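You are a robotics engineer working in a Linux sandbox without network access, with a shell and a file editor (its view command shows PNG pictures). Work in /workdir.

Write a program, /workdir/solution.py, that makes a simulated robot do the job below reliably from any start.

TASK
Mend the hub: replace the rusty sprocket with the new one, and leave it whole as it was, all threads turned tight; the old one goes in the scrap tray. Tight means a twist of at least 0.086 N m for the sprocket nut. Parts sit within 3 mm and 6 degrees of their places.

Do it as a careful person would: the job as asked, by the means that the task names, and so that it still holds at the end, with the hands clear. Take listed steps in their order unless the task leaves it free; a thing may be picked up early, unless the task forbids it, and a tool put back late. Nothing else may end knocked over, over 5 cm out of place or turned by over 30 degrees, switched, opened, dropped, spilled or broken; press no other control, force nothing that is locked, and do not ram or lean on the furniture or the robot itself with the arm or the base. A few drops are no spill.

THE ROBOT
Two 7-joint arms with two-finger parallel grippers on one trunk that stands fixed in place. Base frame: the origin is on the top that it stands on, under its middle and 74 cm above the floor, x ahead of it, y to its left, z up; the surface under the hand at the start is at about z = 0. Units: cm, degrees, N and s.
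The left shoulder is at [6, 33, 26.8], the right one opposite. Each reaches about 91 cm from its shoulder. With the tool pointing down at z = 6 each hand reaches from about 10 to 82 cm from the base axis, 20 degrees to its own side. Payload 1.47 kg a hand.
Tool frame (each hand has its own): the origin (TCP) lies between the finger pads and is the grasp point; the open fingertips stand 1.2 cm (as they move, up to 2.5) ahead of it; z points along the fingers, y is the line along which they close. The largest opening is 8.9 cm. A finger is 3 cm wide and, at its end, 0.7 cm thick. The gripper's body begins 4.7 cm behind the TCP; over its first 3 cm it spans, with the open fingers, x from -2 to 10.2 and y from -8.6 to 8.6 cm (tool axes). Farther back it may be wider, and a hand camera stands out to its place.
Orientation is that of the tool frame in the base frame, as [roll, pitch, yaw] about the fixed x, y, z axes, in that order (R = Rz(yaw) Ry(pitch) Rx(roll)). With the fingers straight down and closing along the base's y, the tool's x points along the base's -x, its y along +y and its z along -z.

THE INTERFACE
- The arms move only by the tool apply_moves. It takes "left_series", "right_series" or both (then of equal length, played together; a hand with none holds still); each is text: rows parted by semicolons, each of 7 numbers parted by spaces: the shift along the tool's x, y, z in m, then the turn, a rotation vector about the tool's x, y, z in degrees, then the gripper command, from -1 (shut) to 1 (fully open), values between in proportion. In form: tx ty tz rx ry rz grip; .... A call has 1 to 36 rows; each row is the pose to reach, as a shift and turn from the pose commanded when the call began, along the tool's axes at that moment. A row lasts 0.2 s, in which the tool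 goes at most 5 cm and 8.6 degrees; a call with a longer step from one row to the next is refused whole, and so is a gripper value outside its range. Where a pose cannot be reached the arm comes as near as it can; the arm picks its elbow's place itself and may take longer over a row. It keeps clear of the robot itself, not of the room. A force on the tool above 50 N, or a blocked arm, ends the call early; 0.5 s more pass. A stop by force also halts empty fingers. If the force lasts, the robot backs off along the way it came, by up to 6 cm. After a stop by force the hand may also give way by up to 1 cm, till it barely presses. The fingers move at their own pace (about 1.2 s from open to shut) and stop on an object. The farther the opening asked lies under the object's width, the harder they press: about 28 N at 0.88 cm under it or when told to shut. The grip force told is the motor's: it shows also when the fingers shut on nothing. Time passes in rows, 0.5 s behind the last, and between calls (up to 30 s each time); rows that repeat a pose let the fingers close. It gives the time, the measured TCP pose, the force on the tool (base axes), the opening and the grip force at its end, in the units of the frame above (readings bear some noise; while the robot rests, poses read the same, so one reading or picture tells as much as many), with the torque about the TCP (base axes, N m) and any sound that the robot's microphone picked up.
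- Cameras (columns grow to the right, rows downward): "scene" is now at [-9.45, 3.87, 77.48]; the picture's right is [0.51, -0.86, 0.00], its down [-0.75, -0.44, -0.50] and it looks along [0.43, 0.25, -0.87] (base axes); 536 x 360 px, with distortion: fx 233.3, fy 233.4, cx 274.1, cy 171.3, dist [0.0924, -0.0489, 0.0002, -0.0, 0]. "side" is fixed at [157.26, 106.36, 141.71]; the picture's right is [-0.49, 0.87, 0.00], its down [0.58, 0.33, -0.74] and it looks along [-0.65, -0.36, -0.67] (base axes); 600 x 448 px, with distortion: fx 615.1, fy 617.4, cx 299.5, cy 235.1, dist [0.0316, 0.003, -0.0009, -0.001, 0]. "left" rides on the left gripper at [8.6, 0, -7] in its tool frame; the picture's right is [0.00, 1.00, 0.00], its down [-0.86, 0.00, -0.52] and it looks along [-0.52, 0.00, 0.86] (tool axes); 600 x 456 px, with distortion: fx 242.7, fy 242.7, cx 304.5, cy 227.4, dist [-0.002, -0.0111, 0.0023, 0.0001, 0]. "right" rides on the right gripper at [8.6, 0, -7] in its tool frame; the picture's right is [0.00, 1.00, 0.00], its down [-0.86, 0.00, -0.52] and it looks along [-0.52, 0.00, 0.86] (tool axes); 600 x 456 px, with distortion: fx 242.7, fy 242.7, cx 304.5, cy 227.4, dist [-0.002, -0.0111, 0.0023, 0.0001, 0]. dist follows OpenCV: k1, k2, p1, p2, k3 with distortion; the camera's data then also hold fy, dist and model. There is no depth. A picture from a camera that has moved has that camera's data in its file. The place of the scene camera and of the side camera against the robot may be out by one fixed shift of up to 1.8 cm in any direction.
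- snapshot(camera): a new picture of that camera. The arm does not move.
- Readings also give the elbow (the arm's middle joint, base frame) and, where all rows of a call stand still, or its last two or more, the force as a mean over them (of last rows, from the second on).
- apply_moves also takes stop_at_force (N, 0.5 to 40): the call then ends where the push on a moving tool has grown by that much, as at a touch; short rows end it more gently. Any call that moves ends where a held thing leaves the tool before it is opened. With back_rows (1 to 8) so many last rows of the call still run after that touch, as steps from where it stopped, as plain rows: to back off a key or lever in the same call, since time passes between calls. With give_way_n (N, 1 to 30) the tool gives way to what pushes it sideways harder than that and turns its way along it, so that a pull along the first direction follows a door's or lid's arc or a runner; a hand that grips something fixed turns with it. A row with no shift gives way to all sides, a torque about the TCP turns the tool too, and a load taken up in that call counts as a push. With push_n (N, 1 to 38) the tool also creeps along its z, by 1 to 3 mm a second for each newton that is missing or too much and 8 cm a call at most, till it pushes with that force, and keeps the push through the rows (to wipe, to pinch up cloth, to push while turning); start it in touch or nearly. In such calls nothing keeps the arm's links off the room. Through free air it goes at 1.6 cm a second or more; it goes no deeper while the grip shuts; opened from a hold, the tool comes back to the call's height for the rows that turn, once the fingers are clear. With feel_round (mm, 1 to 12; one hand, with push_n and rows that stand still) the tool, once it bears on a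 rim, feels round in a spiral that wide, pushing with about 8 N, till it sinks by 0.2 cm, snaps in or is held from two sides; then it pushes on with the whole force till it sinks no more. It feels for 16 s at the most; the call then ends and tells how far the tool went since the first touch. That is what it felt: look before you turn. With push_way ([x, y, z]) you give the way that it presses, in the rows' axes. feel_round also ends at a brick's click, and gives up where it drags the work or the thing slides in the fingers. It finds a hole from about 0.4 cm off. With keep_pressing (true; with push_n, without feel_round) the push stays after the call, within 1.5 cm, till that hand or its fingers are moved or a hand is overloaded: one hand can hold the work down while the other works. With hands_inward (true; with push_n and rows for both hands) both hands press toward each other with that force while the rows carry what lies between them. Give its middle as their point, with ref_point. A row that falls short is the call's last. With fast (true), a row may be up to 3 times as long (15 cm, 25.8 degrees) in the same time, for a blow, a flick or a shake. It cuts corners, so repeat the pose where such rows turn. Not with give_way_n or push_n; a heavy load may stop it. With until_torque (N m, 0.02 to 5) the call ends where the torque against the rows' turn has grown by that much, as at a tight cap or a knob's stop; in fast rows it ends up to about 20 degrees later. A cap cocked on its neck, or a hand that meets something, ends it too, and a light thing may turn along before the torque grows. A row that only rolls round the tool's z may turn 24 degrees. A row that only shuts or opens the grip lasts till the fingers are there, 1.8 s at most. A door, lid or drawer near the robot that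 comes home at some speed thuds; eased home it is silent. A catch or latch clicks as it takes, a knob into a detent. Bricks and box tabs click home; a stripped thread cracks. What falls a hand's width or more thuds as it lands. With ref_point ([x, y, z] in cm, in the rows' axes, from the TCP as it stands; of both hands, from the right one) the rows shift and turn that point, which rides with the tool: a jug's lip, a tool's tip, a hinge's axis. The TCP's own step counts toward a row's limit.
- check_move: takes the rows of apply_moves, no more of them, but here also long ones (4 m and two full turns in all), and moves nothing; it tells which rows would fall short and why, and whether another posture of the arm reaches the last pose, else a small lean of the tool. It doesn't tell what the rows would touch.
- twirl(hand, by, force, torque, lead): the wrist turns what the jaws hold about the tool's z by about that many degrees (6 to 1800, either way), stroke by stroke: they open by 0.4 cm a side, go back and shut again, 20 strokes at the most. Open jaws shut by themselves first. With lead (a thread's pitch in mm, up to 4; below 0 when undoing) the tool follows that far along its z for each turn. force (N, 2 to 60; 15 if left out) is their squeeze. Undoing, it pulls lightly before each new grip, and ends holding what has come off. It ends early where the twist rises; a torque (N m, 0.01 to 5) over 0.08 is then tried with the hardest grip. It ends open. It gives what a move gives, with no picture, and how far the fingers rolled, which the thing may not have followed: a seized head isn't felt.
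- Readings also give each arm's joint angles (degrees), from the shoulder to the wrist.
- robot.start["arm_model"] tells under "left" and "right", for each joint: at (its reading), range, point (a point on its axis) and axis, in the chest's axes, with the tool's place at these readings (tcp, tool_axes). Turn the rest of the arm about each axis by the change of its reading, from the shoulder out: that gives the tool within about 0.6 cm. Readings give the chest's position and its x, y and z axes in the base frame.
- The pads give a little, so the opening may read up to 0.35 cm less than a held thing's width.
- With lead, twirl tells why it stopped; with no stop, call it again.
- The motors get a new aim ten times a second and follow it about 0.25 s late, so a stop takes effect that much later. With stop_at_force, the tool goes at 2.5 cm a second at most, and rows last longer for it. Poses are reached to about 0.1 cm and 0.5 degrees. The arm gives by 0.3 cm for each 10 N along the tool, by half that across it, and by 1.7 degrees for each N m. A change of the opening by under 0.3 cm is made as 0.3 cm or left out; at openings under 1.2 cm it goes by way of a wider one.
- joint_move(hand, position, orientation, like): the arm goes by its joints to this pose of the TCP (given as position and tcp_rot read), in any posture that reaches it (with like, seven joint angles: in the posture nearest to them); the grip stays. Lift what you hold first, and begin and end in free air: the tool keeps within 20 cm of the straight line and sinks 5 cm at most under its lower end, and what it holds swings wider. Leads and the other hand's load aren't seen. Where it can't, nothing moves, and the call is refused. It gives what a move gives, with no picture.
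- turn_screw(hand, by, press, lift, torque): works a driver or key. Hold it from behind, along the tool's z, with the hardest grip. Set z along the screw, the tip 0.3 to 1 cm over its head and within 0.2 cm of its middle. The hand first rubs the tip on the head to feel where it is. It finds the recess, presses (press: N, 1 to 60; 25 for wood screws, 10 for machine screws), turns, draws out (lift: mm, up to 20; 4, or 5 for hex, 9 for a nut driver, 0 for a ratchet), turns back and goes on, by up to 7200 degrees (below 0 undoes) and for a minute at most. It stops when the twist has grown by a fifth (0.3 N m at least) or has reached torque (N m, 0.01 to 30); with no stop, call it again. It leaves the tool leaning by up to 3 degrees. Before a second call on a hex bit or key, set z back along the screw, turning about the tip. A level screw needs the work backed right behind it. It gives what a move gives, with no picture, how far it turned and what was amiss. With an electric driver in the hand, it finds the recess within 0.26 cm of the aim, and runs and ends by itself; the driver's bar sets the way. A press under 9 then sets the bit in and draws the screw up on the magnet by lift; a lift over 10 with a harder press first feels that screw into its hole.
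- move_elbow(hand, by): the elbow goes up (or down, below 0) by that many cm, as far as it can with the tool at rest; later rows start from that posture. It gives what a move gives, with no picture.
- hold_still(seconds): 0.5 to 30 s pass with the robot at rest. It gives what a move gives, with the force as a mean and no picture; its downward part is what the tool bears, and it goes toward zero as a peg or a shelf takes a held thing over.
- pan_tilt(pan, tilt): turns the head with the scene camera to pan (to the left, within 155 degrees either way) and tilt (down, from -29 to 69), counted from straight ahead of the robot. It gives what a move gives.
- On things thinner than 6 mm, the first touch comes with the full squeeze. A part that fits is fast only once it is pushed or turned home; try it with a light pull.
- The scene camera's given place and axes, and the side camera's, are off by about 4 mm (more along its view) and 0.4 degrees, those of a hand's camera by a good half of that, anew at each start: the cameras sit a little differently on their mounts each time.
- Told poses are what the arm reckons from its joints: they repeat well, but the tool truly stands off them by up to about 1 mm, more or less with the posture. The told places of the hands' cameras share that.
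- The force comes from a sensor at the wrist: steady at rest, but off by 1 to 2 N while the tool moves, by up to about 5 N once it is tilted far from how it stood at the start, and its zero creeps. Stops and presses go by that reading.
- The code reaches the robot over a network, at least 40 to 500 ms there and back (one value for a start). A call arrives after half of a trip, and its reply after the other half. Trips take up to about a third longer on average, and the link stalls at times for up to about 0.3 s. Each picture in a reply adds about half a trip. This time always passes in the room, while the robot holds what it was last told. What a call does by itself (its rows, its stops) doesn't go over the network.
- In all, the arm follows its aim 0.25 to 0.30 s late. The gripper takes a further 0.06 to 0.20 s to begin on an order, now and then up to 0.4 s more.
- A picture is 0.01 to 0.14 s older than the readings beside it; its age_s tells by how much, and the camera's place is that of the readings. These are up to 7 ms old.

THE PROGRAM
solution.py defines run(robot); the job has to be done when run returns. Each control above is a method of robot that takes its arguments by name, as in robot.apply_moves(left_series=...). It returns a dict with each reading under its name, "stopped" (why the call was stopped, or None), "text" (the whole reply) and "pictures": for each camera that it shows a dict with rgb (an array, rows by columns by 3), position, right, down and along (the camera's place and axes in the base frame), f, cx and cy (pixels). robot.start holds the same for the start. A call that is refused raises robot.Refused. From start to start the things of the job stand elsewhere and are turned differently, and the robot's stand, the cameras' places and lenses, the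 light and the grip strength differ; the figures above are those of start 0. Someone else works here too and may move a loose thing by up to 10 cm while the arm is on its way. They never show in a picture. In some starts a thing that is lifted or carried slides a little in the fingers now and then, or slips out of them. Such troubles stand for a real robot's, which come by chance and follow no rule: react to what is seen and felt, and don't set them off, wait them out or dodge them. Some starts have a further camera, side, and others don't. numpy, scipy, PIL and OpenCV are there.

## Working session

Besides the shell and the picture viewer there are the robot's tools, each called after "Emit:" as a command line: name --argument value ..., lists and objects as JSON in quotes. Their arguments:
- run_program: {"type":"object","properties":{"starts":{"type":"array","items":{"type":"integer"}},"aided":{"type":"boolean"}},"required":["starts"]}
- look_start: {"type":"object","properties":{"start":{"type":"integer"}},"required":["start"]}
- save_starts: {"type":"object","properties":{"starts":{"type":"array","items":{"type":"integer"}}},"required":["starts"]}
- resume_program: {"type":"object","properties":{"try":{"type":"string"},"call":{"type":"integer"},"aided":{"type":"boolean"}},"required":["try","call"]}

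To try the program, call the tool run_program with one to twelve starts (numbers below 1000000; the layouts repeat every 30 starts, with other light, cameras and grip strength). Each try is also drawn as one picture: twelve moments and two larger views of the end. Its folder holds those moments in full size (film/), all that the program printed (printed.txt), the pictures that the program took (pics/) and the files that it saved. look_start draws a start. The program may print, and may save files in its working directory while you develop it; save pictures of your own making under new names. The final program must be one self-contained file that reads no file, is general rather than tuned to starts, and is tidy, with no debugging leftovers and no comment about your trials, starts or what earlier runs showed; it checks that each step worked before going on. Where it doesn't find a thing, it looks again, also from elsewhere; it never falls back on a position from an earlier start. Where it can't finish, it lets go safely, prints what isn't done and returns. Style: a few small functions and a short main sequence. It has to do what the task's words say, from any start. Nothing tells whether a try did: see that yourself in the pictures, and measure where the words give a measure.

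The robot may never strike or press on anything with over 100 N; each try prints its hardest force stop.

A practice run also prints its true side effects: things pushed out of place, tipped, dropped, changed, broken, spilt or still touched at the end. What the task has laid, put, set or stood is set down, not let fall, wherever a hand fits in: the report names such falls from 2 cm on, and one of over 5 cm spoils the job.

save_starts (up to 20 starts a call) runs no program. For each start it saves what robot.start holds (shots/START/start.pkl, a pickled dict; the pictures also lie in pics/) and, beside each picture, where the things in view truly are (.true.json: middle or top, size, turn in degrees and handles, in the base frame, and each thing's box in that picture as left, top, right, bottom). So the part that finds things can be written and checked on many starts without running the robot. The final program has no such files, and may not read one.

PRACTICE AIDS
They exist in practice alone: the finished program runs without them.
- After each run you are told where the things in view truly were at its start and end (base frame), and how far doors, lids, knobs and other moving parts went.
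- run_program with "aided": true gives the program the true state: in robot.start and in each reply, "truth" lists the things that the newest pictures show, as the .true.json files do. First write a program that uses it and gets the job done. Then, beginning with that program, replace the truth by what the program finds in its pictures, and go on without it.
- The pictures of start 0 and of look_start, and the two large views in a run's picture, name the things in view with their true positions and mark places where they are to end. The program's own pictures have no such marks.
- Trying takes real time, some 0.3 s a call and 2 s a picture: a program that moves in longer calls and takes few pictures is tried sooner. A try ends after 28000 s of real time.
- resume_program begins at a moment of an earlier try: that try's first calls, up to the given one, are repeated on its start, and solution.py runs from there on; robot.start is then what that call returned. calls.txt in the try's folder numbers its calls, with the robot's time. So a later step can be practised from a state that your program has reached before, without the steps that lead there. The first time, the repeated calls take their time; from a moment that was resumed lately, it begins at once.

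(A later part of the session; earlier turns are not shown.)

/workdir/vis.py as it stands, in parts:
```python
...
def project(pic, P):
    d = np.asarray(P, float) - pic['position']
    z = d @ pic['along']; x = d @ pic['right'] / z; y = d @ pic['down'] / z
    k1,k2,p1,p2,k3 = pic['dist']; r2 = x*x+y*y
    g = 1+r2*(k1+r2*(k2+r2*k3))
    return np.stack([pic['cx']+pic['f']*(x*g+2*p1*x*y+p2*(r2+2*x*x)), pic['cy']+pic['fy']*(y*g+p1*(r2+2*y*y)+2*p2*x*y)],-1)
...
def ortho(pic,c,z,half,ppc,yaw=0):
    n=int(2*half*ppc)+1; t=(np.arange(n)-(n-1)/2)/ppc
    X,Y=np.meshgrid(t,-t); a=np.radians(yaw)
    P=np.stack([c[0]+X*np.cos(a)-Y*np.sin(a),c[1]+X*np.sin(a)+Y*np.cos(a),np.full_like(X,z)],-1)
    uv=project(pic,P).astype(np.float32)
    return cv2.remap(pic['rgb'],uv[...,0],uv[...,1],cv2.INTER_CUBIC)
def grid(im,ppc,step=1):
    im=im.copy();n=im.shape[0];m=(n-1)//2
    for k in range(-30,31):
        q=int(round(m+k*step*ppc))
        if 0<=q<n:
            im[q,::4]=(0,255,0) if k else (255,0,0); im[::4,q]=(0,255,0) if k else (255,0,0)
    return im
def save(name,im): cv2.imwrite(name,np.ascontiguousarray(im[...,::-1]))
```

View /workdir/start0/pics/000_scene.png

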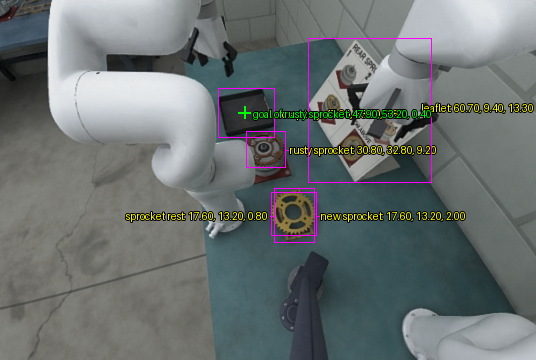

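View /workdir/pics/m0.png

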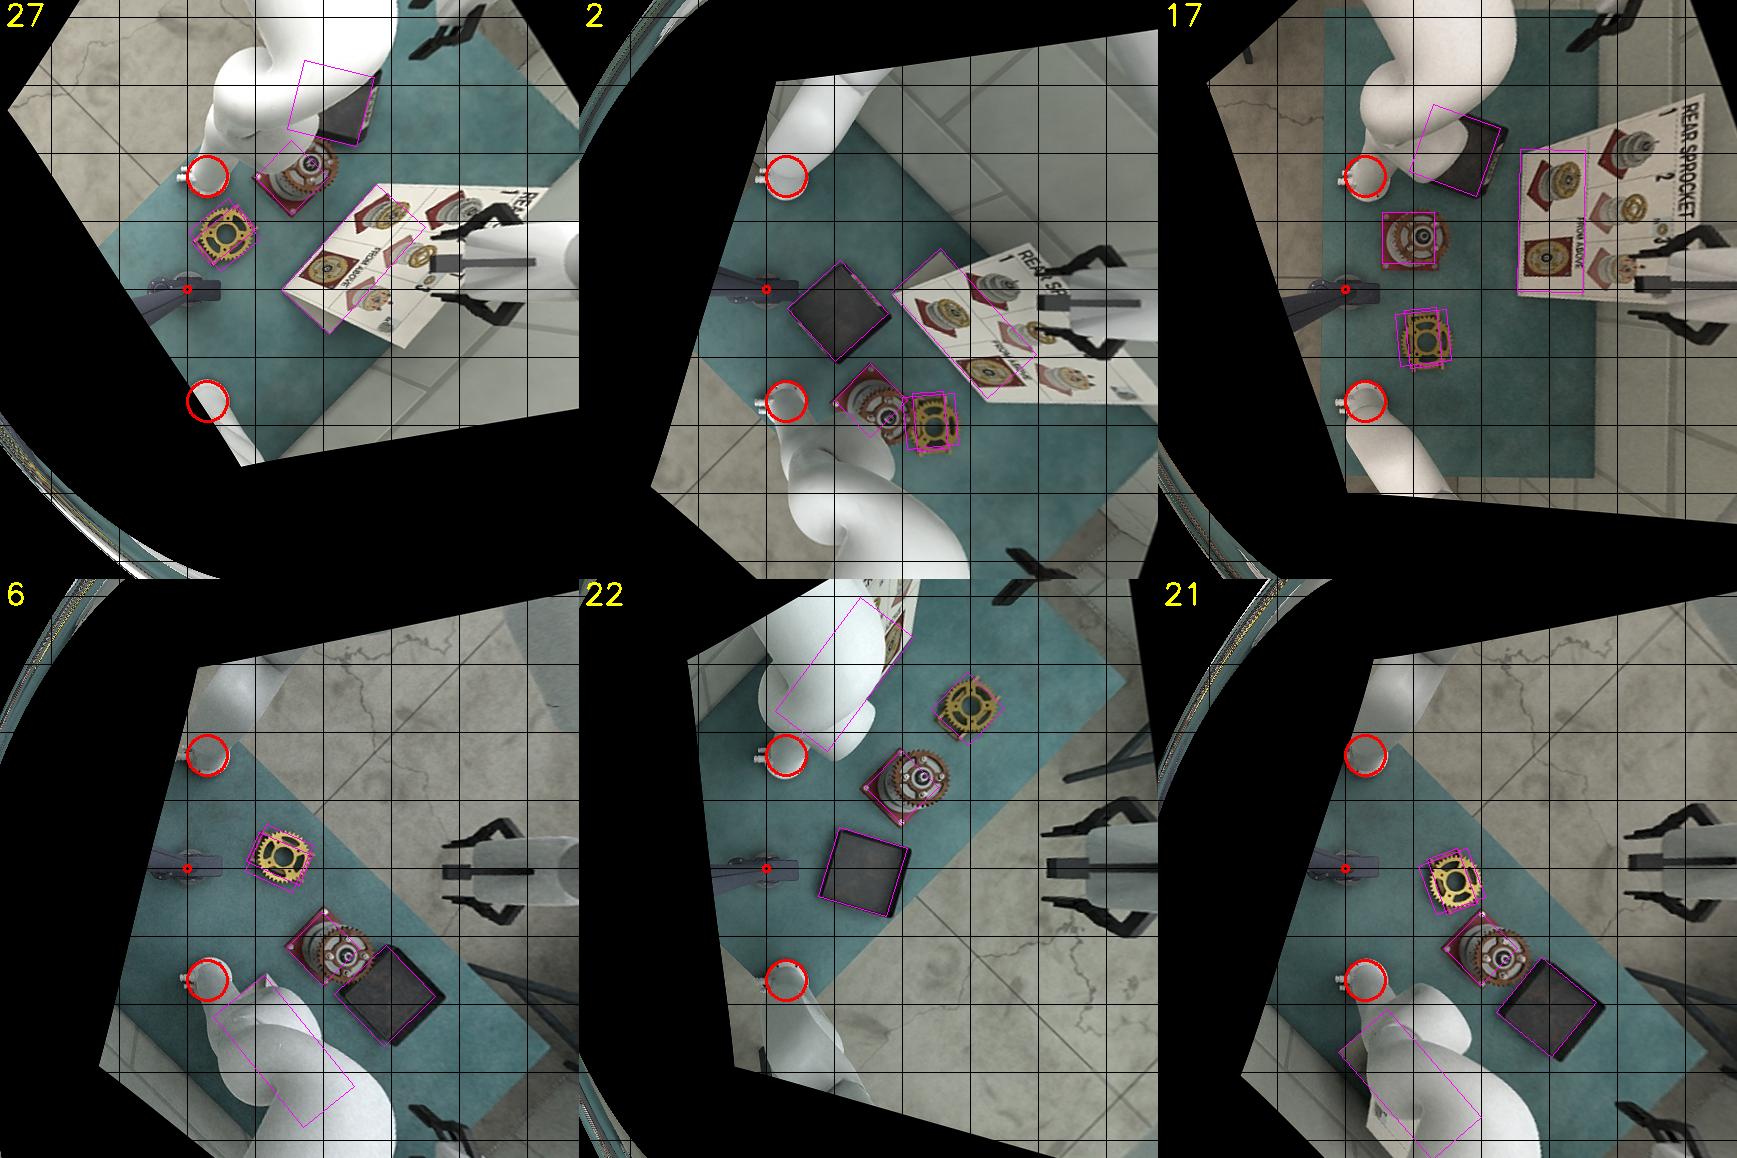

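```bash
cd /workdir; cat ex7.py; echo ------; cat ex6.py; echo -----; cat ex8.py; cat mont.py; ls pics; ls shots/0 shots/0/pics
```

```text
def run(robot):
    L = Arm(robot, 'left'); Rr = Arm(robot, 'right')
    Rr.move([30, -20, 38])
    def rep(tag):
        e = (L.pos - L.p) * 10; w = Rot.from_matrix(L.rot @ L.R.T).as_rotvec(degrees=True)
        print(tag, np.round(e, 1), np.round(w, 1), end=' | ')
    p = np.array([35.3, 32.8, 16.])
    L.move(p, down(-45), hold=1); rep('arrive')
    for k in range(2): L.move(hold=3); rep('stay')
    print()
    for k in range(6): L.move(L.p + [0.03, 0, 0], hold=1); rep('+x')
    print()
    for k in range(6): L.move(L.p - [0.03, 0, 0], hold=1); rep('-x')
    print()
    for k in range(6): L.move(L.p + [0, 0.03, 0], hold=1); rep('+y')
    print()
    for k in range(6): L.move(L.p - [0, 0.03, 0], hold=1); rep('-y')
    print()
    for k in range(6): L.move(L.p - [0, 0, 0.15], hold=1); rep('-z')
    print()
    for k in range(4): L.move(p + [0, 0, 2]); L.move(p, step=0.5, hold=1); rep('from above')
    print()
    for k in range(4):
        d = [(p + 0.3 * (1 - j / 10) * np.array([np.cos(2.4 * j + k), np.sin(2.4 * j + k), 0]), L.R, L.grip) for j in range(11)]
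        L.play(d); rep('dither')
    print()
    for k in range(5): L.move(p, down(-45 + 0.3 * (k + 1)), hold=1); rep('yaw')
    print()
    r = robot.check_move(left_series='0 0 0 0 0 90 1; 0 0 0 0 0 180 1; 0.2 0 0.05 0 0 180 1'); print(r)
    r = robot.check_move(left_series='0 0.3 0 0 0 0 1'); print(r)
------
def run(robot):
    L = Arm(robot, 'left')
    pics = []
    def shot(name, xy):
        p = near(L, 'nut', xy); p['name'] = name; p['tcp'] = L.pos; p['R'] = L.rot; pics.append(p)
        pickle.dump(pics, open('ex.pkl', 'wb'))
    s = np.array([40.02, 18.02]); n = np.array([35.33, 32.82])
    L.move([*s, 18], down(-105), grip=OPEN); L.move([*s, 6], hold=1); shot('above', s)
    servo(L, [*s, 2.8]); shot('at', s)
    L.move(grip=-1); brief(L, 'shut'); L.move([*s, 6], hold=1); shot('held', s)
    L.move([*s, 18]); L.move([*n, 18], down(15)); 
    for dx, dy in [(0.25, 0), (0, -0.18), (-0.12, 0), (0, 0.08), (0, 0)]:
        p = n + [dx, dy]
        servo(L, [*p, 14]); print('---', dx, dy); shot('over', n)
        L.move([*L.p[:2], 12.6], step=0.1, stop_at_force=5); L.r = robot.hold_still(seconds=0.5); brief(L, 'down'); shot('down', n)
        if dx or dy: L.move([*L.p[:2], 14], step=0.4)
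    z = L.p[2] - 0.1
    for k in range(6):
        stroke(L, n, z, 15, -300, -1, reopen=k > 0, pull=0.25); z -= 0.125 * 300 / 360
        brief(L, 'stroke %.2f' % L.p[2]); near(L, 'nut', n)
-----
def run(robot):
    T = {}
    def upd(r):
        for t in r['truth']:
            if 'centre' in t: T[t['name']] = t
        return r
    upd(robot.start)
    H = np.array(T['rusty sprocket']['centre'][:2]); hy = T['rusty sprocket']['yaw']
    side = 'left' if H[1] > 0 else 'right'
    A = Arm(robot, side); B = Arm(robot, 'right' if side == 'left' else 'left')
    sh = lambda a: np.array([6, 33 if a.side == 'left' else -33])
    az = lambda a, p: np.degrees(np.arctan2(*(p[:2] - sh(a))[::-1]))
    d = B.p[:2] - sh(B); d /= np.linalg.norm(d)
    B.move([*B.p[:2], 45]); B.move([*(sh(B) + 24 * d), 58]); print('park', B.pos, B.r[B.side + '_joint angles'], B.r[B.side + '_elbow'])
    pics = [upd(robot.snapshot(camera='scene'))['pictures']['scene']]
    A.yaw = 0 if abs(180 - az(A, A.p)) < 180 else -360
    def path(a, p, yaw, p0=None, y0=None):
        p0 = a.p if p0 is None else p0; y0 = a.yaw if y0 is None else y0
        n = int(max(1, np.ceil(np.linalg.norm(p - p0) / 4), np.ceil(abs(yaw - y0) / 8)))
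        return [(p0 + (p - p0) * k / n, down(y0 + (yaw - y0) * k / n), a.grip) for k in range(1, n + 1)]
    def go(p, yaw, **kw):
        P = path(A, np.array(p, float), yaw)
        for i in range(0, len(P), 18): A.play(P[i:i + 18], **kw)
        A.yaw = yaw
        e = np.linalg.norm(A.pos - p); w = np.degrees(Rot.from_matrix(A.rot @ down(yaw).T).magnitude())
        if e > 0.2 or w > 0.8 or A.r['stopped']: print('  SHORT', p, yaw, round(e, 2), round(w, 1), A.r[side + '_joint angles'], A.r['text'].split('\n')[-1][:200])
    def chk(ways):
        return robot.check_move(**{side + '_series': A.rows([(np.array(p, float), down(y), A.grip) for p, y in ways])})['text'].replace('\n', ' / ')[:260]
    def shot(name):
        p = upd(robot.snapshot(camera=side))['pictures'][side]; p['name'] = name; p['tcp'] = A.pos; p['R'] = A.rot; p['gap'] = A.gap; p['T'] = dict(T); pics.append(p)
    w0 = az(A, H) - 180
    go([*H, A.p[2]], w0 + np.clip(A.yaw - w0, -120, 120)); shot('high')
    s = np.sign(A.yaw - w0)
    for k in range(4):
        go([*H, 15], w0 + s * (120 - 80 * k)); shot('cal')
    A.move(grip=OPEN)
    for k in range(4):
        n = H + 4.5 * np.array([np.cos(np.radians(hy + 45 + 90 * k)), np.sin(np.radians(hy + 45 + 90 * k))])
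        w = az(A, n) - 180
        go([*n, 15], w); go([*n, 13.6], w); shot('nut')
        print('nut r %.1f' % np.linalg.norm(n - sh(A)), A.r[side + '_joint angles'], chk([([*n, 12.2], w + a) for a in (0, -70, -140, -70, 0, 70, 140)]))
        go([*n, 15], w)
    A.move(grip=grip_for(8.1))
    go([*H, 18], w0)
    N = np.array(T['new sprocket']['centre'][:2]); go([*N, 18], az(A, N) - 180); shot('new hi')
    N = np.array(T['new sprocket']['centre'][:2]); ny = T['new sprocket']['yaw']; w = az(A, N) - 180
    y = w + (ny - w + 45) % 90 - 45
    for k in (0, -1, 1): print('new r %.1f w %.0f' % (np.linalg.norm(N - sh(A)), y + 90 * k - w), chk([([*N, 18], y + 90 * k), ([*N, 3.4], y + 90 * k)]))
    go([*N, 18], y); go([*N, 6], y); shot('new lo')
    N2 = np.array(T['new sprocket']['centre'][:2])
    if np.linalg.norm(N2 - N) > 0.3: print('MOVED', N, T['new sprocket'], T.get('sprocket rest'))
    elif np.linalg.norm(A.pos - A.p) < 0.3:
        go([*N, 3.4], y, stop_at_force=10); A.move(grip=-1); print('grip', A.gap, A.r[side + '_joint angles'])
        for p, yy in (([*N, 8], y), ([*N, 18], y), ([*H, 18], y + (hy - y + 45) % 90 - 45), ([*N, 18], y), ([*N, 4], y)):
            go(p, yy); shot('held'); t = T['new sprocket']; print('  held', np.round(np.array(t['centre']) - A.pos, 1), t['tilt'], A.gap, end='')
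            if A.gap < 7: print('LOST', t); break
        else: go([*N, 3.4], y); A.move(grip=grip_for(8.1)); go([*N, 10], y)
    pickle.dump(pics, open('ex.pkl', 'wb'))
    print('real', round(time.time() - T0), 'T0', round(T0 % 10000))
import pickle,sys,numpy as np,cv2
def m(starts,out):
    rows=[]
    for s in starts:
        d=pickle.load(open(f'shots/{s}/start.pkl','rb'))
        ims=[cv2.resize(d['pictures'][c]['rgb'],(int(d['pictures'][c]['rgb'].shape[1]*400/d['pictures'][c]['rgb'].shape[0]),400)) for c in('scene','left','right')]
        r=np.hstack(ims); r=cv2.resize(r,(1650,400)); cv2.putText(r,str(s),(5,25),0,1,(255,255,0),2); rows.append(r)
    cv2.imwrite(out,np.vstack(rows)[...,::-1])
m([2,5,6,22],'pics/m0.png')
m([4,12,17,27],'pics/m1.png')
ex_a.png
ex_b.png
ex_c.png
ex_d.png
ex_e.png
ex_f.png
ex_g.png
ex_h.png
ex_i.png
ex_j.png
m0.png
m1.png
shots/0:
pics
start.pkl

shots/0/pics:
000_left.json
000_left.png
000_left.true.json
000_right.json
000_right.png
000_right.true.json
000_scene.json
000_scene.png
000_scene.true.json
000_side.json
000_side.png
000_side.true.json
```

```bash
cd /workdir; cat > v1.py <<'E'
import pickle,sys,cv2,numpy as np
from vis import *
f=sys.argv[1]; idx=[int(i) for i in sys.argv[2:]]
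P=pickle.load(open(f,'rb'))
print([(i,p.get('name')) for i,p in enumerate(P)])
ims=[]
for i in idx:
    im=cv2.resize(P[i]['rgb'],(600,456)).copy(); cv2.putText(im,f"{i} {P[i].get('name')}",(5,20),0,.7,(255,255,0),2); ims.append(im)
while len(ims)%3: ims.append(ims[0]*0)
save('pics/m0.png',np.vstack([np.hstack(ims[i:i+3]) for i in range(0,len(ims),3)]))
E
python v1.py runs/010_start2/ex.pkl 0 1 2 3 6 10 11 12 14
```

```text
[(0, None), (1, 'high'), (2, 'cal'), (3, 'cal'), (4, 'cal'), (5, 'cal'), (6, 'nut'), (7, 'nut'), (8, 'nut'), (9, 'nut'), (10, 'new hi'), (11, 'new lo'), (12, 'held'), (13, 'held'), (14, 'held'), (15, 'held'), (16, 'held')]
```

View /workdir/pics/m0.png

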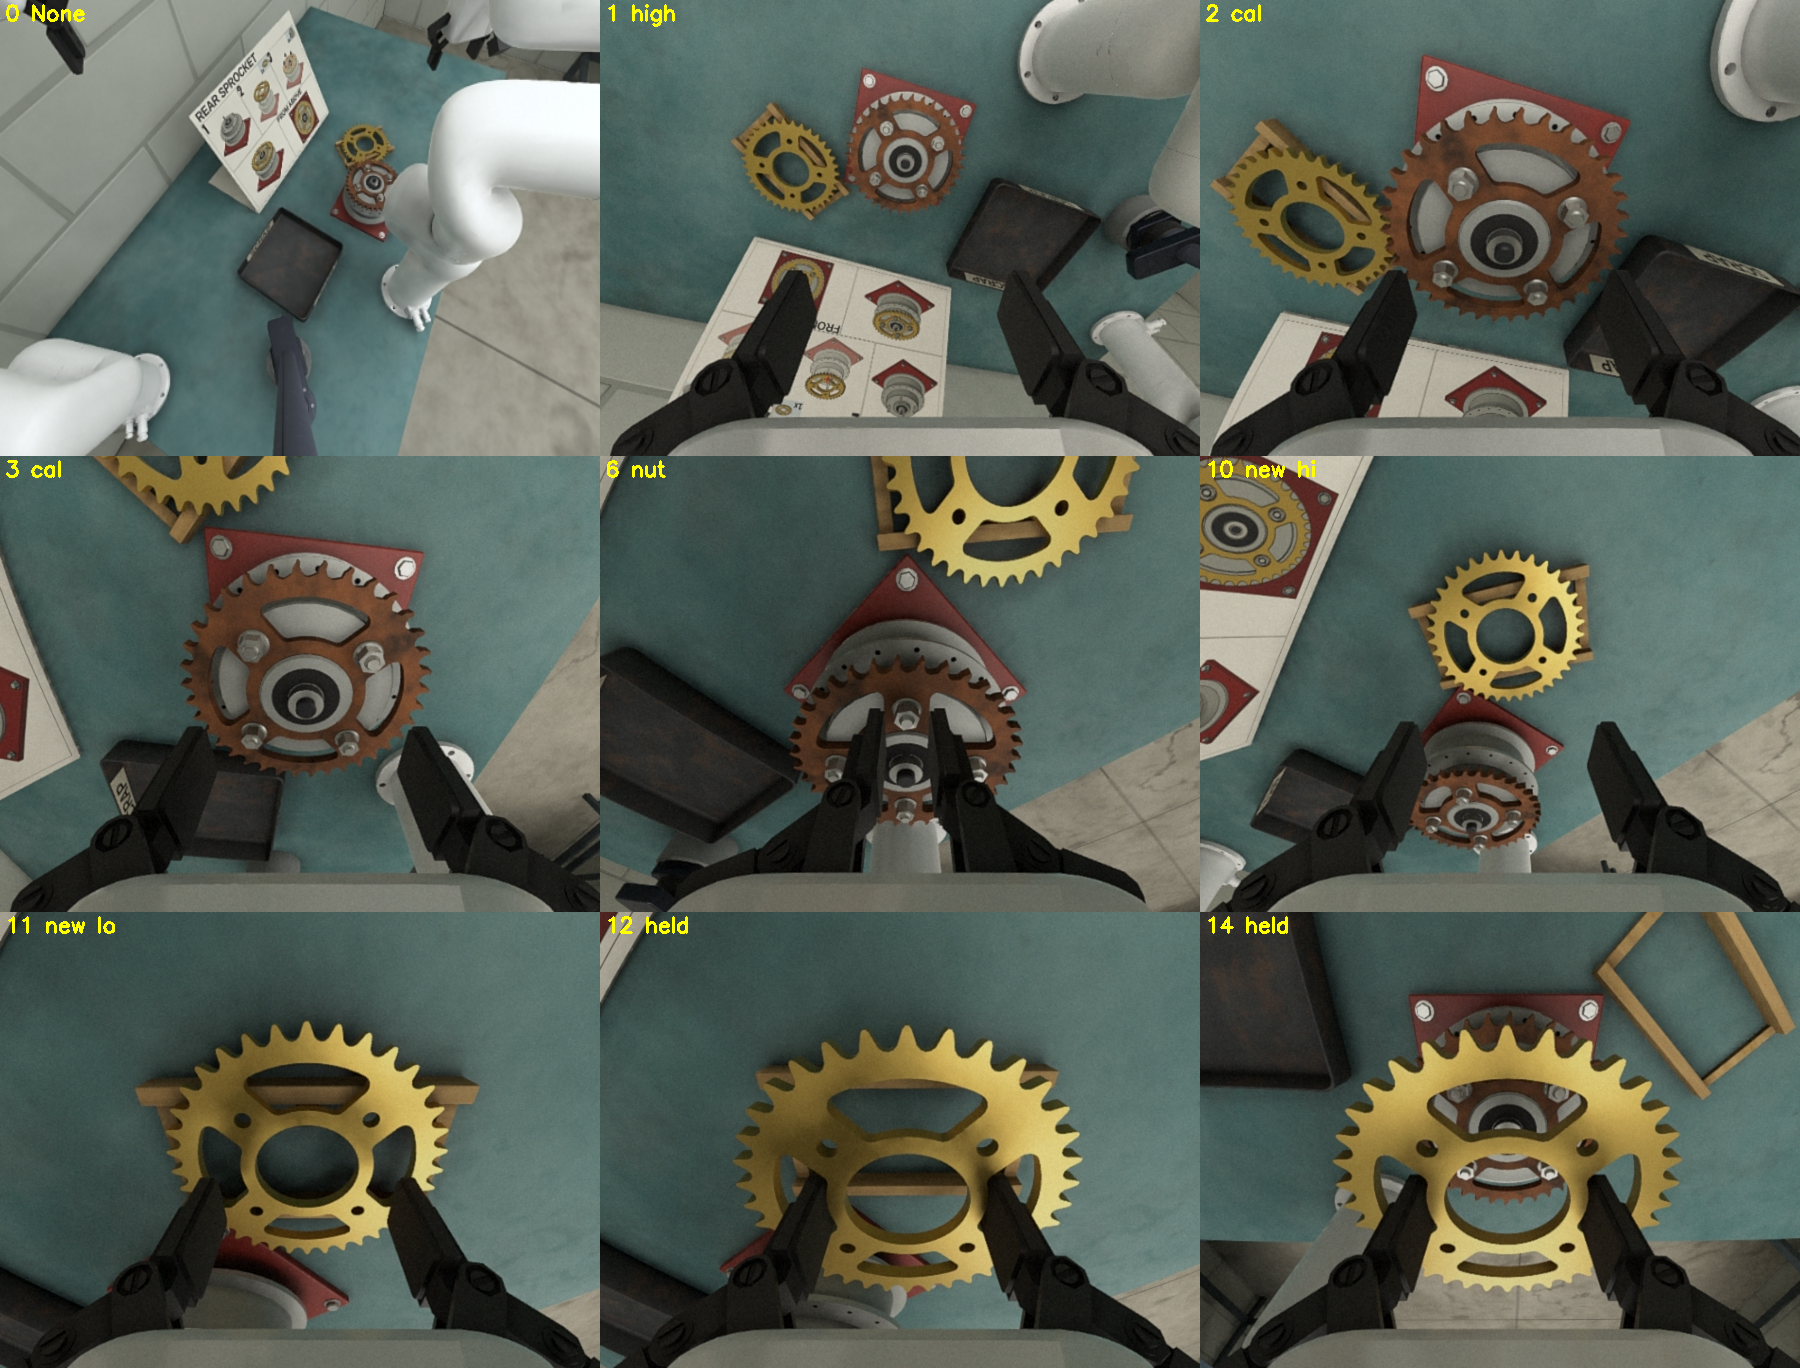

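```bash
cd /workdir; cat > v2.py <<'E'
import pickle,sys,cv2,numpy as np
from vis import *
P=pickle.load(open('runs/008_start0/ex.pkl','rb'))
print([(i,p.get('name'),np.round(p['tcp'],2).tolist()) for i,p in enumerate(P)])
ims=[]
for i in (0,1,2,3,4,12):
    p=P[i]; uv=project(p,p['tcp']-[0,0,2] if i else [40.02,18.02,0.5]).astype(int)
    im=cv2.resize(p['rgb'][uv[1]-45:uv[1]+45,uv[0]-45:uv[0]+45],None,fx=6,fy=6,interpolation=cv2.INTER_CUBIC).copy(); cv2.putText(im,f"{i} {p.get('name')}",(5,20),0,.7,(255,255,0),2); ims.append(im)
save('pics/m0.png',np.vstack([np.hstack(ims[i:i+3]) for i in range(0,len(ims),3)]))
print({k:v for k,v in P[0].items() if k!='rgb'})
E
python v2.py
```

```text
[(0, 'above', [39.92, 17.95, 5.96]), (1, 'at', [40.04, 18.04, 2.72]), (2, 'held', [39.99, 17.98, 5.98]), (3, 'over', [35.54, 32.76, 13.94]), (4, 'down', [35.58, 32.77, 13.51]), (5, 'over', [35.35, 32.55, 14.02]), (6, 'down', [35.37, 32.5, 13.5]), (7, 'over', [35.25, 32.92, 13.95]), (8, 'down', [35.31, 32.84, 12.99]), (9, 'over', [35.37, 32.87, 14.08]), (10, 'down', [35.28, 32.82, 13.05]), (11, 'over', [35.34, 32.84, 14.04]), (12, 'down', [35.38, 32.87, 13.49])]
{'position': array([42.19, 26.19, 13.  ]), 'right': array([ 0.9655, -0.2606, -0.0026]), 'down': array([-0.2217, -0.826 ,  0.5182]), 'along': array([-0.1372, -0.4997, -0.8553]), 'f': 242.7, 'cx': 304.5, 'cy': 227.4, 'fy': 242.7, 'dist': array([-0.002 , -0.0111,  0.0023,  0.0001,  0.    ]), 'model': 'radial', 'age_s': 0.034, 'name': 'above', 'tcp': array([39.92, 17.95,  5.96]), 'R': array([[ 0.26050292,  0.96546357, -0.00427945],
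       [ 0.96546675, -0.26051469, -0.00246078],
       [-0.00349065, -0.00349063, -0.99998782]])}
```

View /workdir/pics/m0.png

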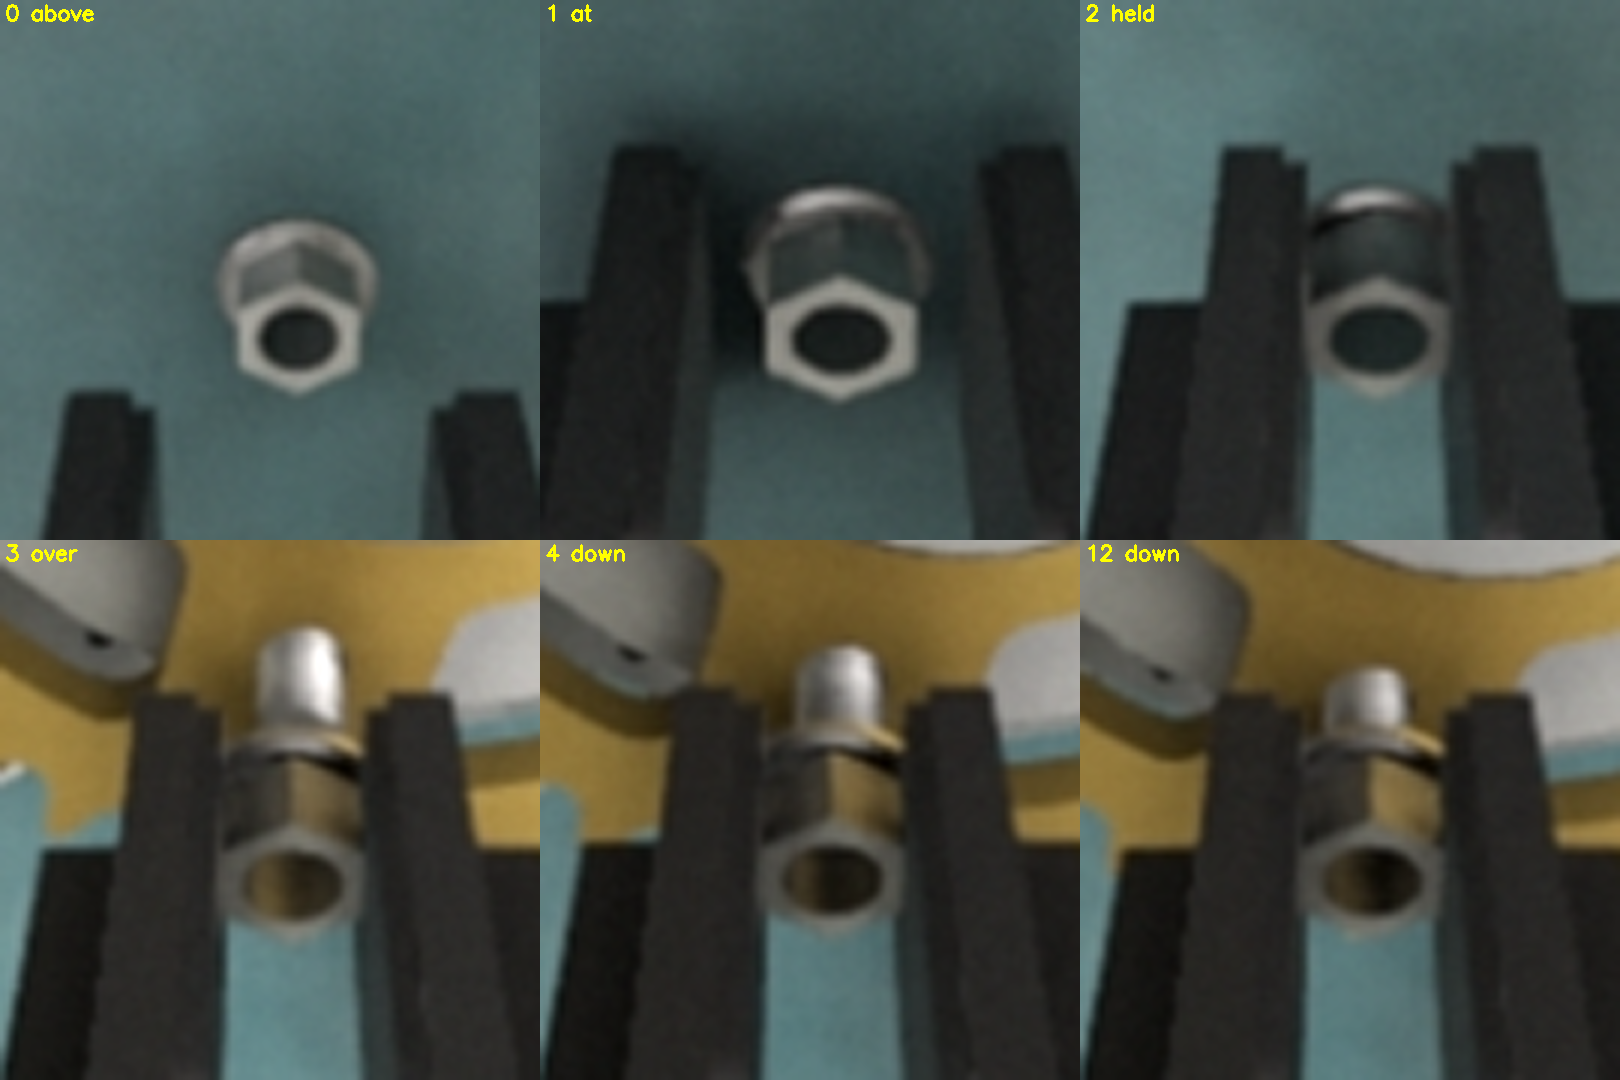

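```bash
cd /workdir; cat > p1.py <<'E'
import numpy as np, cv2
from scipy.spatial.transform import Rotation as Rot
from scipy.optimize import least_squares

def spin(yaw): return Rot.from_euler('z', yaw, degrees=True).as_matrix()
def ring(angles): return np.stack([np.cos(np.radians(angles)), np.sin(np.radians(angles)), 0 * np.asarray(angles, float)], -1)

class View:
    def __init__(self, picture, error=np.zeros(6)):
        self.picture = picture
        self.rgb = picture['rgb'].astype(np.float32)
        self.mount(error)
    def mount(self, error):
        axes = np.array([self.picture[k] for k in ('right', 'down', 'along')]).T
        self.place = self.picture['position'] + axes @ error[:3]
        self.axes = axes @ Rot.from_rotvec(error[3:], degrees=True).as_matrix()
    def project(self, points):
        p = self.picture
        d = (points - self.place) @ self.axes
        depth = np.maximum(d[..., 2], 1e-3)
        x, y = d[..., 0] / depth, d[..., 1] / depth
        k1, k2, p1, p2, k3 = p['dist']
        r2 = np.minimum(x * x + y * y, 2.5)
        g = 1 + r2 * (k1 + r2 * (k2 + r2 * k3))
        return np.stack([p['cx'] + p['f'] * (x * g + 2 * p1 * x * y + p2 * (r2 + 2 * x * x)),
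                         p['cy'] + p['fy'] * (y * g + p1 * (r2 + 2 * y * y) + 2 * p2 * x * y)], -1)

def sample(image, uv):
    uv = np.clip(uv, -9, 2000).astype(np.float32)
    return cv2.remap(image, uv[..., 0], uv[..., 1], cv2.INTER_LINEAR)

def rim(bore=2.85, inner=3.7, outer=5.95, spoke=1.31, hole=0.42):
    P, N, K = [], [], []
    def add(p, n, k): P.append(p); N.append(n); K.append(np.full(len(p), k))
    a = ring(np.arange(0, 360, 6)); add(bore * a, -a, 0)
    for q in range(0, 360, 90):
        a = ring(q + np.linspace(-16, 16, 9)); add(inner * a, a, 1)
        a = ring(q + np.linspace(-26, 26, 19)); add(outer * a, -a, 2)
        for s in (-1, 1):
            d, n = ring(q + 45 * s), ring(q - 45 * s)
            add(np.linspace(4.0, 5.3, 8)[:, None] * d + spoke * n, np.tile(n, (8, 1)), 3)
    return np.vstack(P), np.vstack(N), np.hstack(K)

def edges(view, points, normals, reach):
    uv = view.project(points)
    tangent = view.project(points + 0.01 * np.cross(normals, view.up)) - uv
    out = view.project(points + 0.01 * normals) - uv
    n = tangent[:, ::-1] * [1, -1]
    n *= (np.sign((n * out).sum(1)) / np.linalg.norm(n, axis=1))[:, None]
    steps = np.arange(-reach, reach + .01, 0.25)
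    line = uv[:, None] + steps[:, None] * n[:, None]
    drop = sample(view.warm, line - .5 * n[:, None]) - sample(view.warm, line + .5 * n[:, None])
    return uv, n, steps, drop
E
cat > t1.py <<'E'
import pickle,sys
from p1 import *
import vis
P=pickle.load(open('runs/010_start2/ex.pkl','rb'))
ims=[]
for i,name in ((3,'rusty sprocket'),(11,'new sprocket'),(13,'new sprocket')):
    p=P[i]; t=p['T'][name]
    o=vis.ortho(p,t['centre'],t['foot_top_z'][1],8,36,t['yaw'])
    f=o.astype(np.float32); w=f[...,0]-f[...,2]
    ims.append(np.vstack([vis.grid(o,36),np.dstack([np.clip(w*1.3+60,0,255).astype(np.uint8)]*3)]))
vis.save('pics/m0.png',np.hstack(ims))
E
python t1.py
```

```text
(no output)
```

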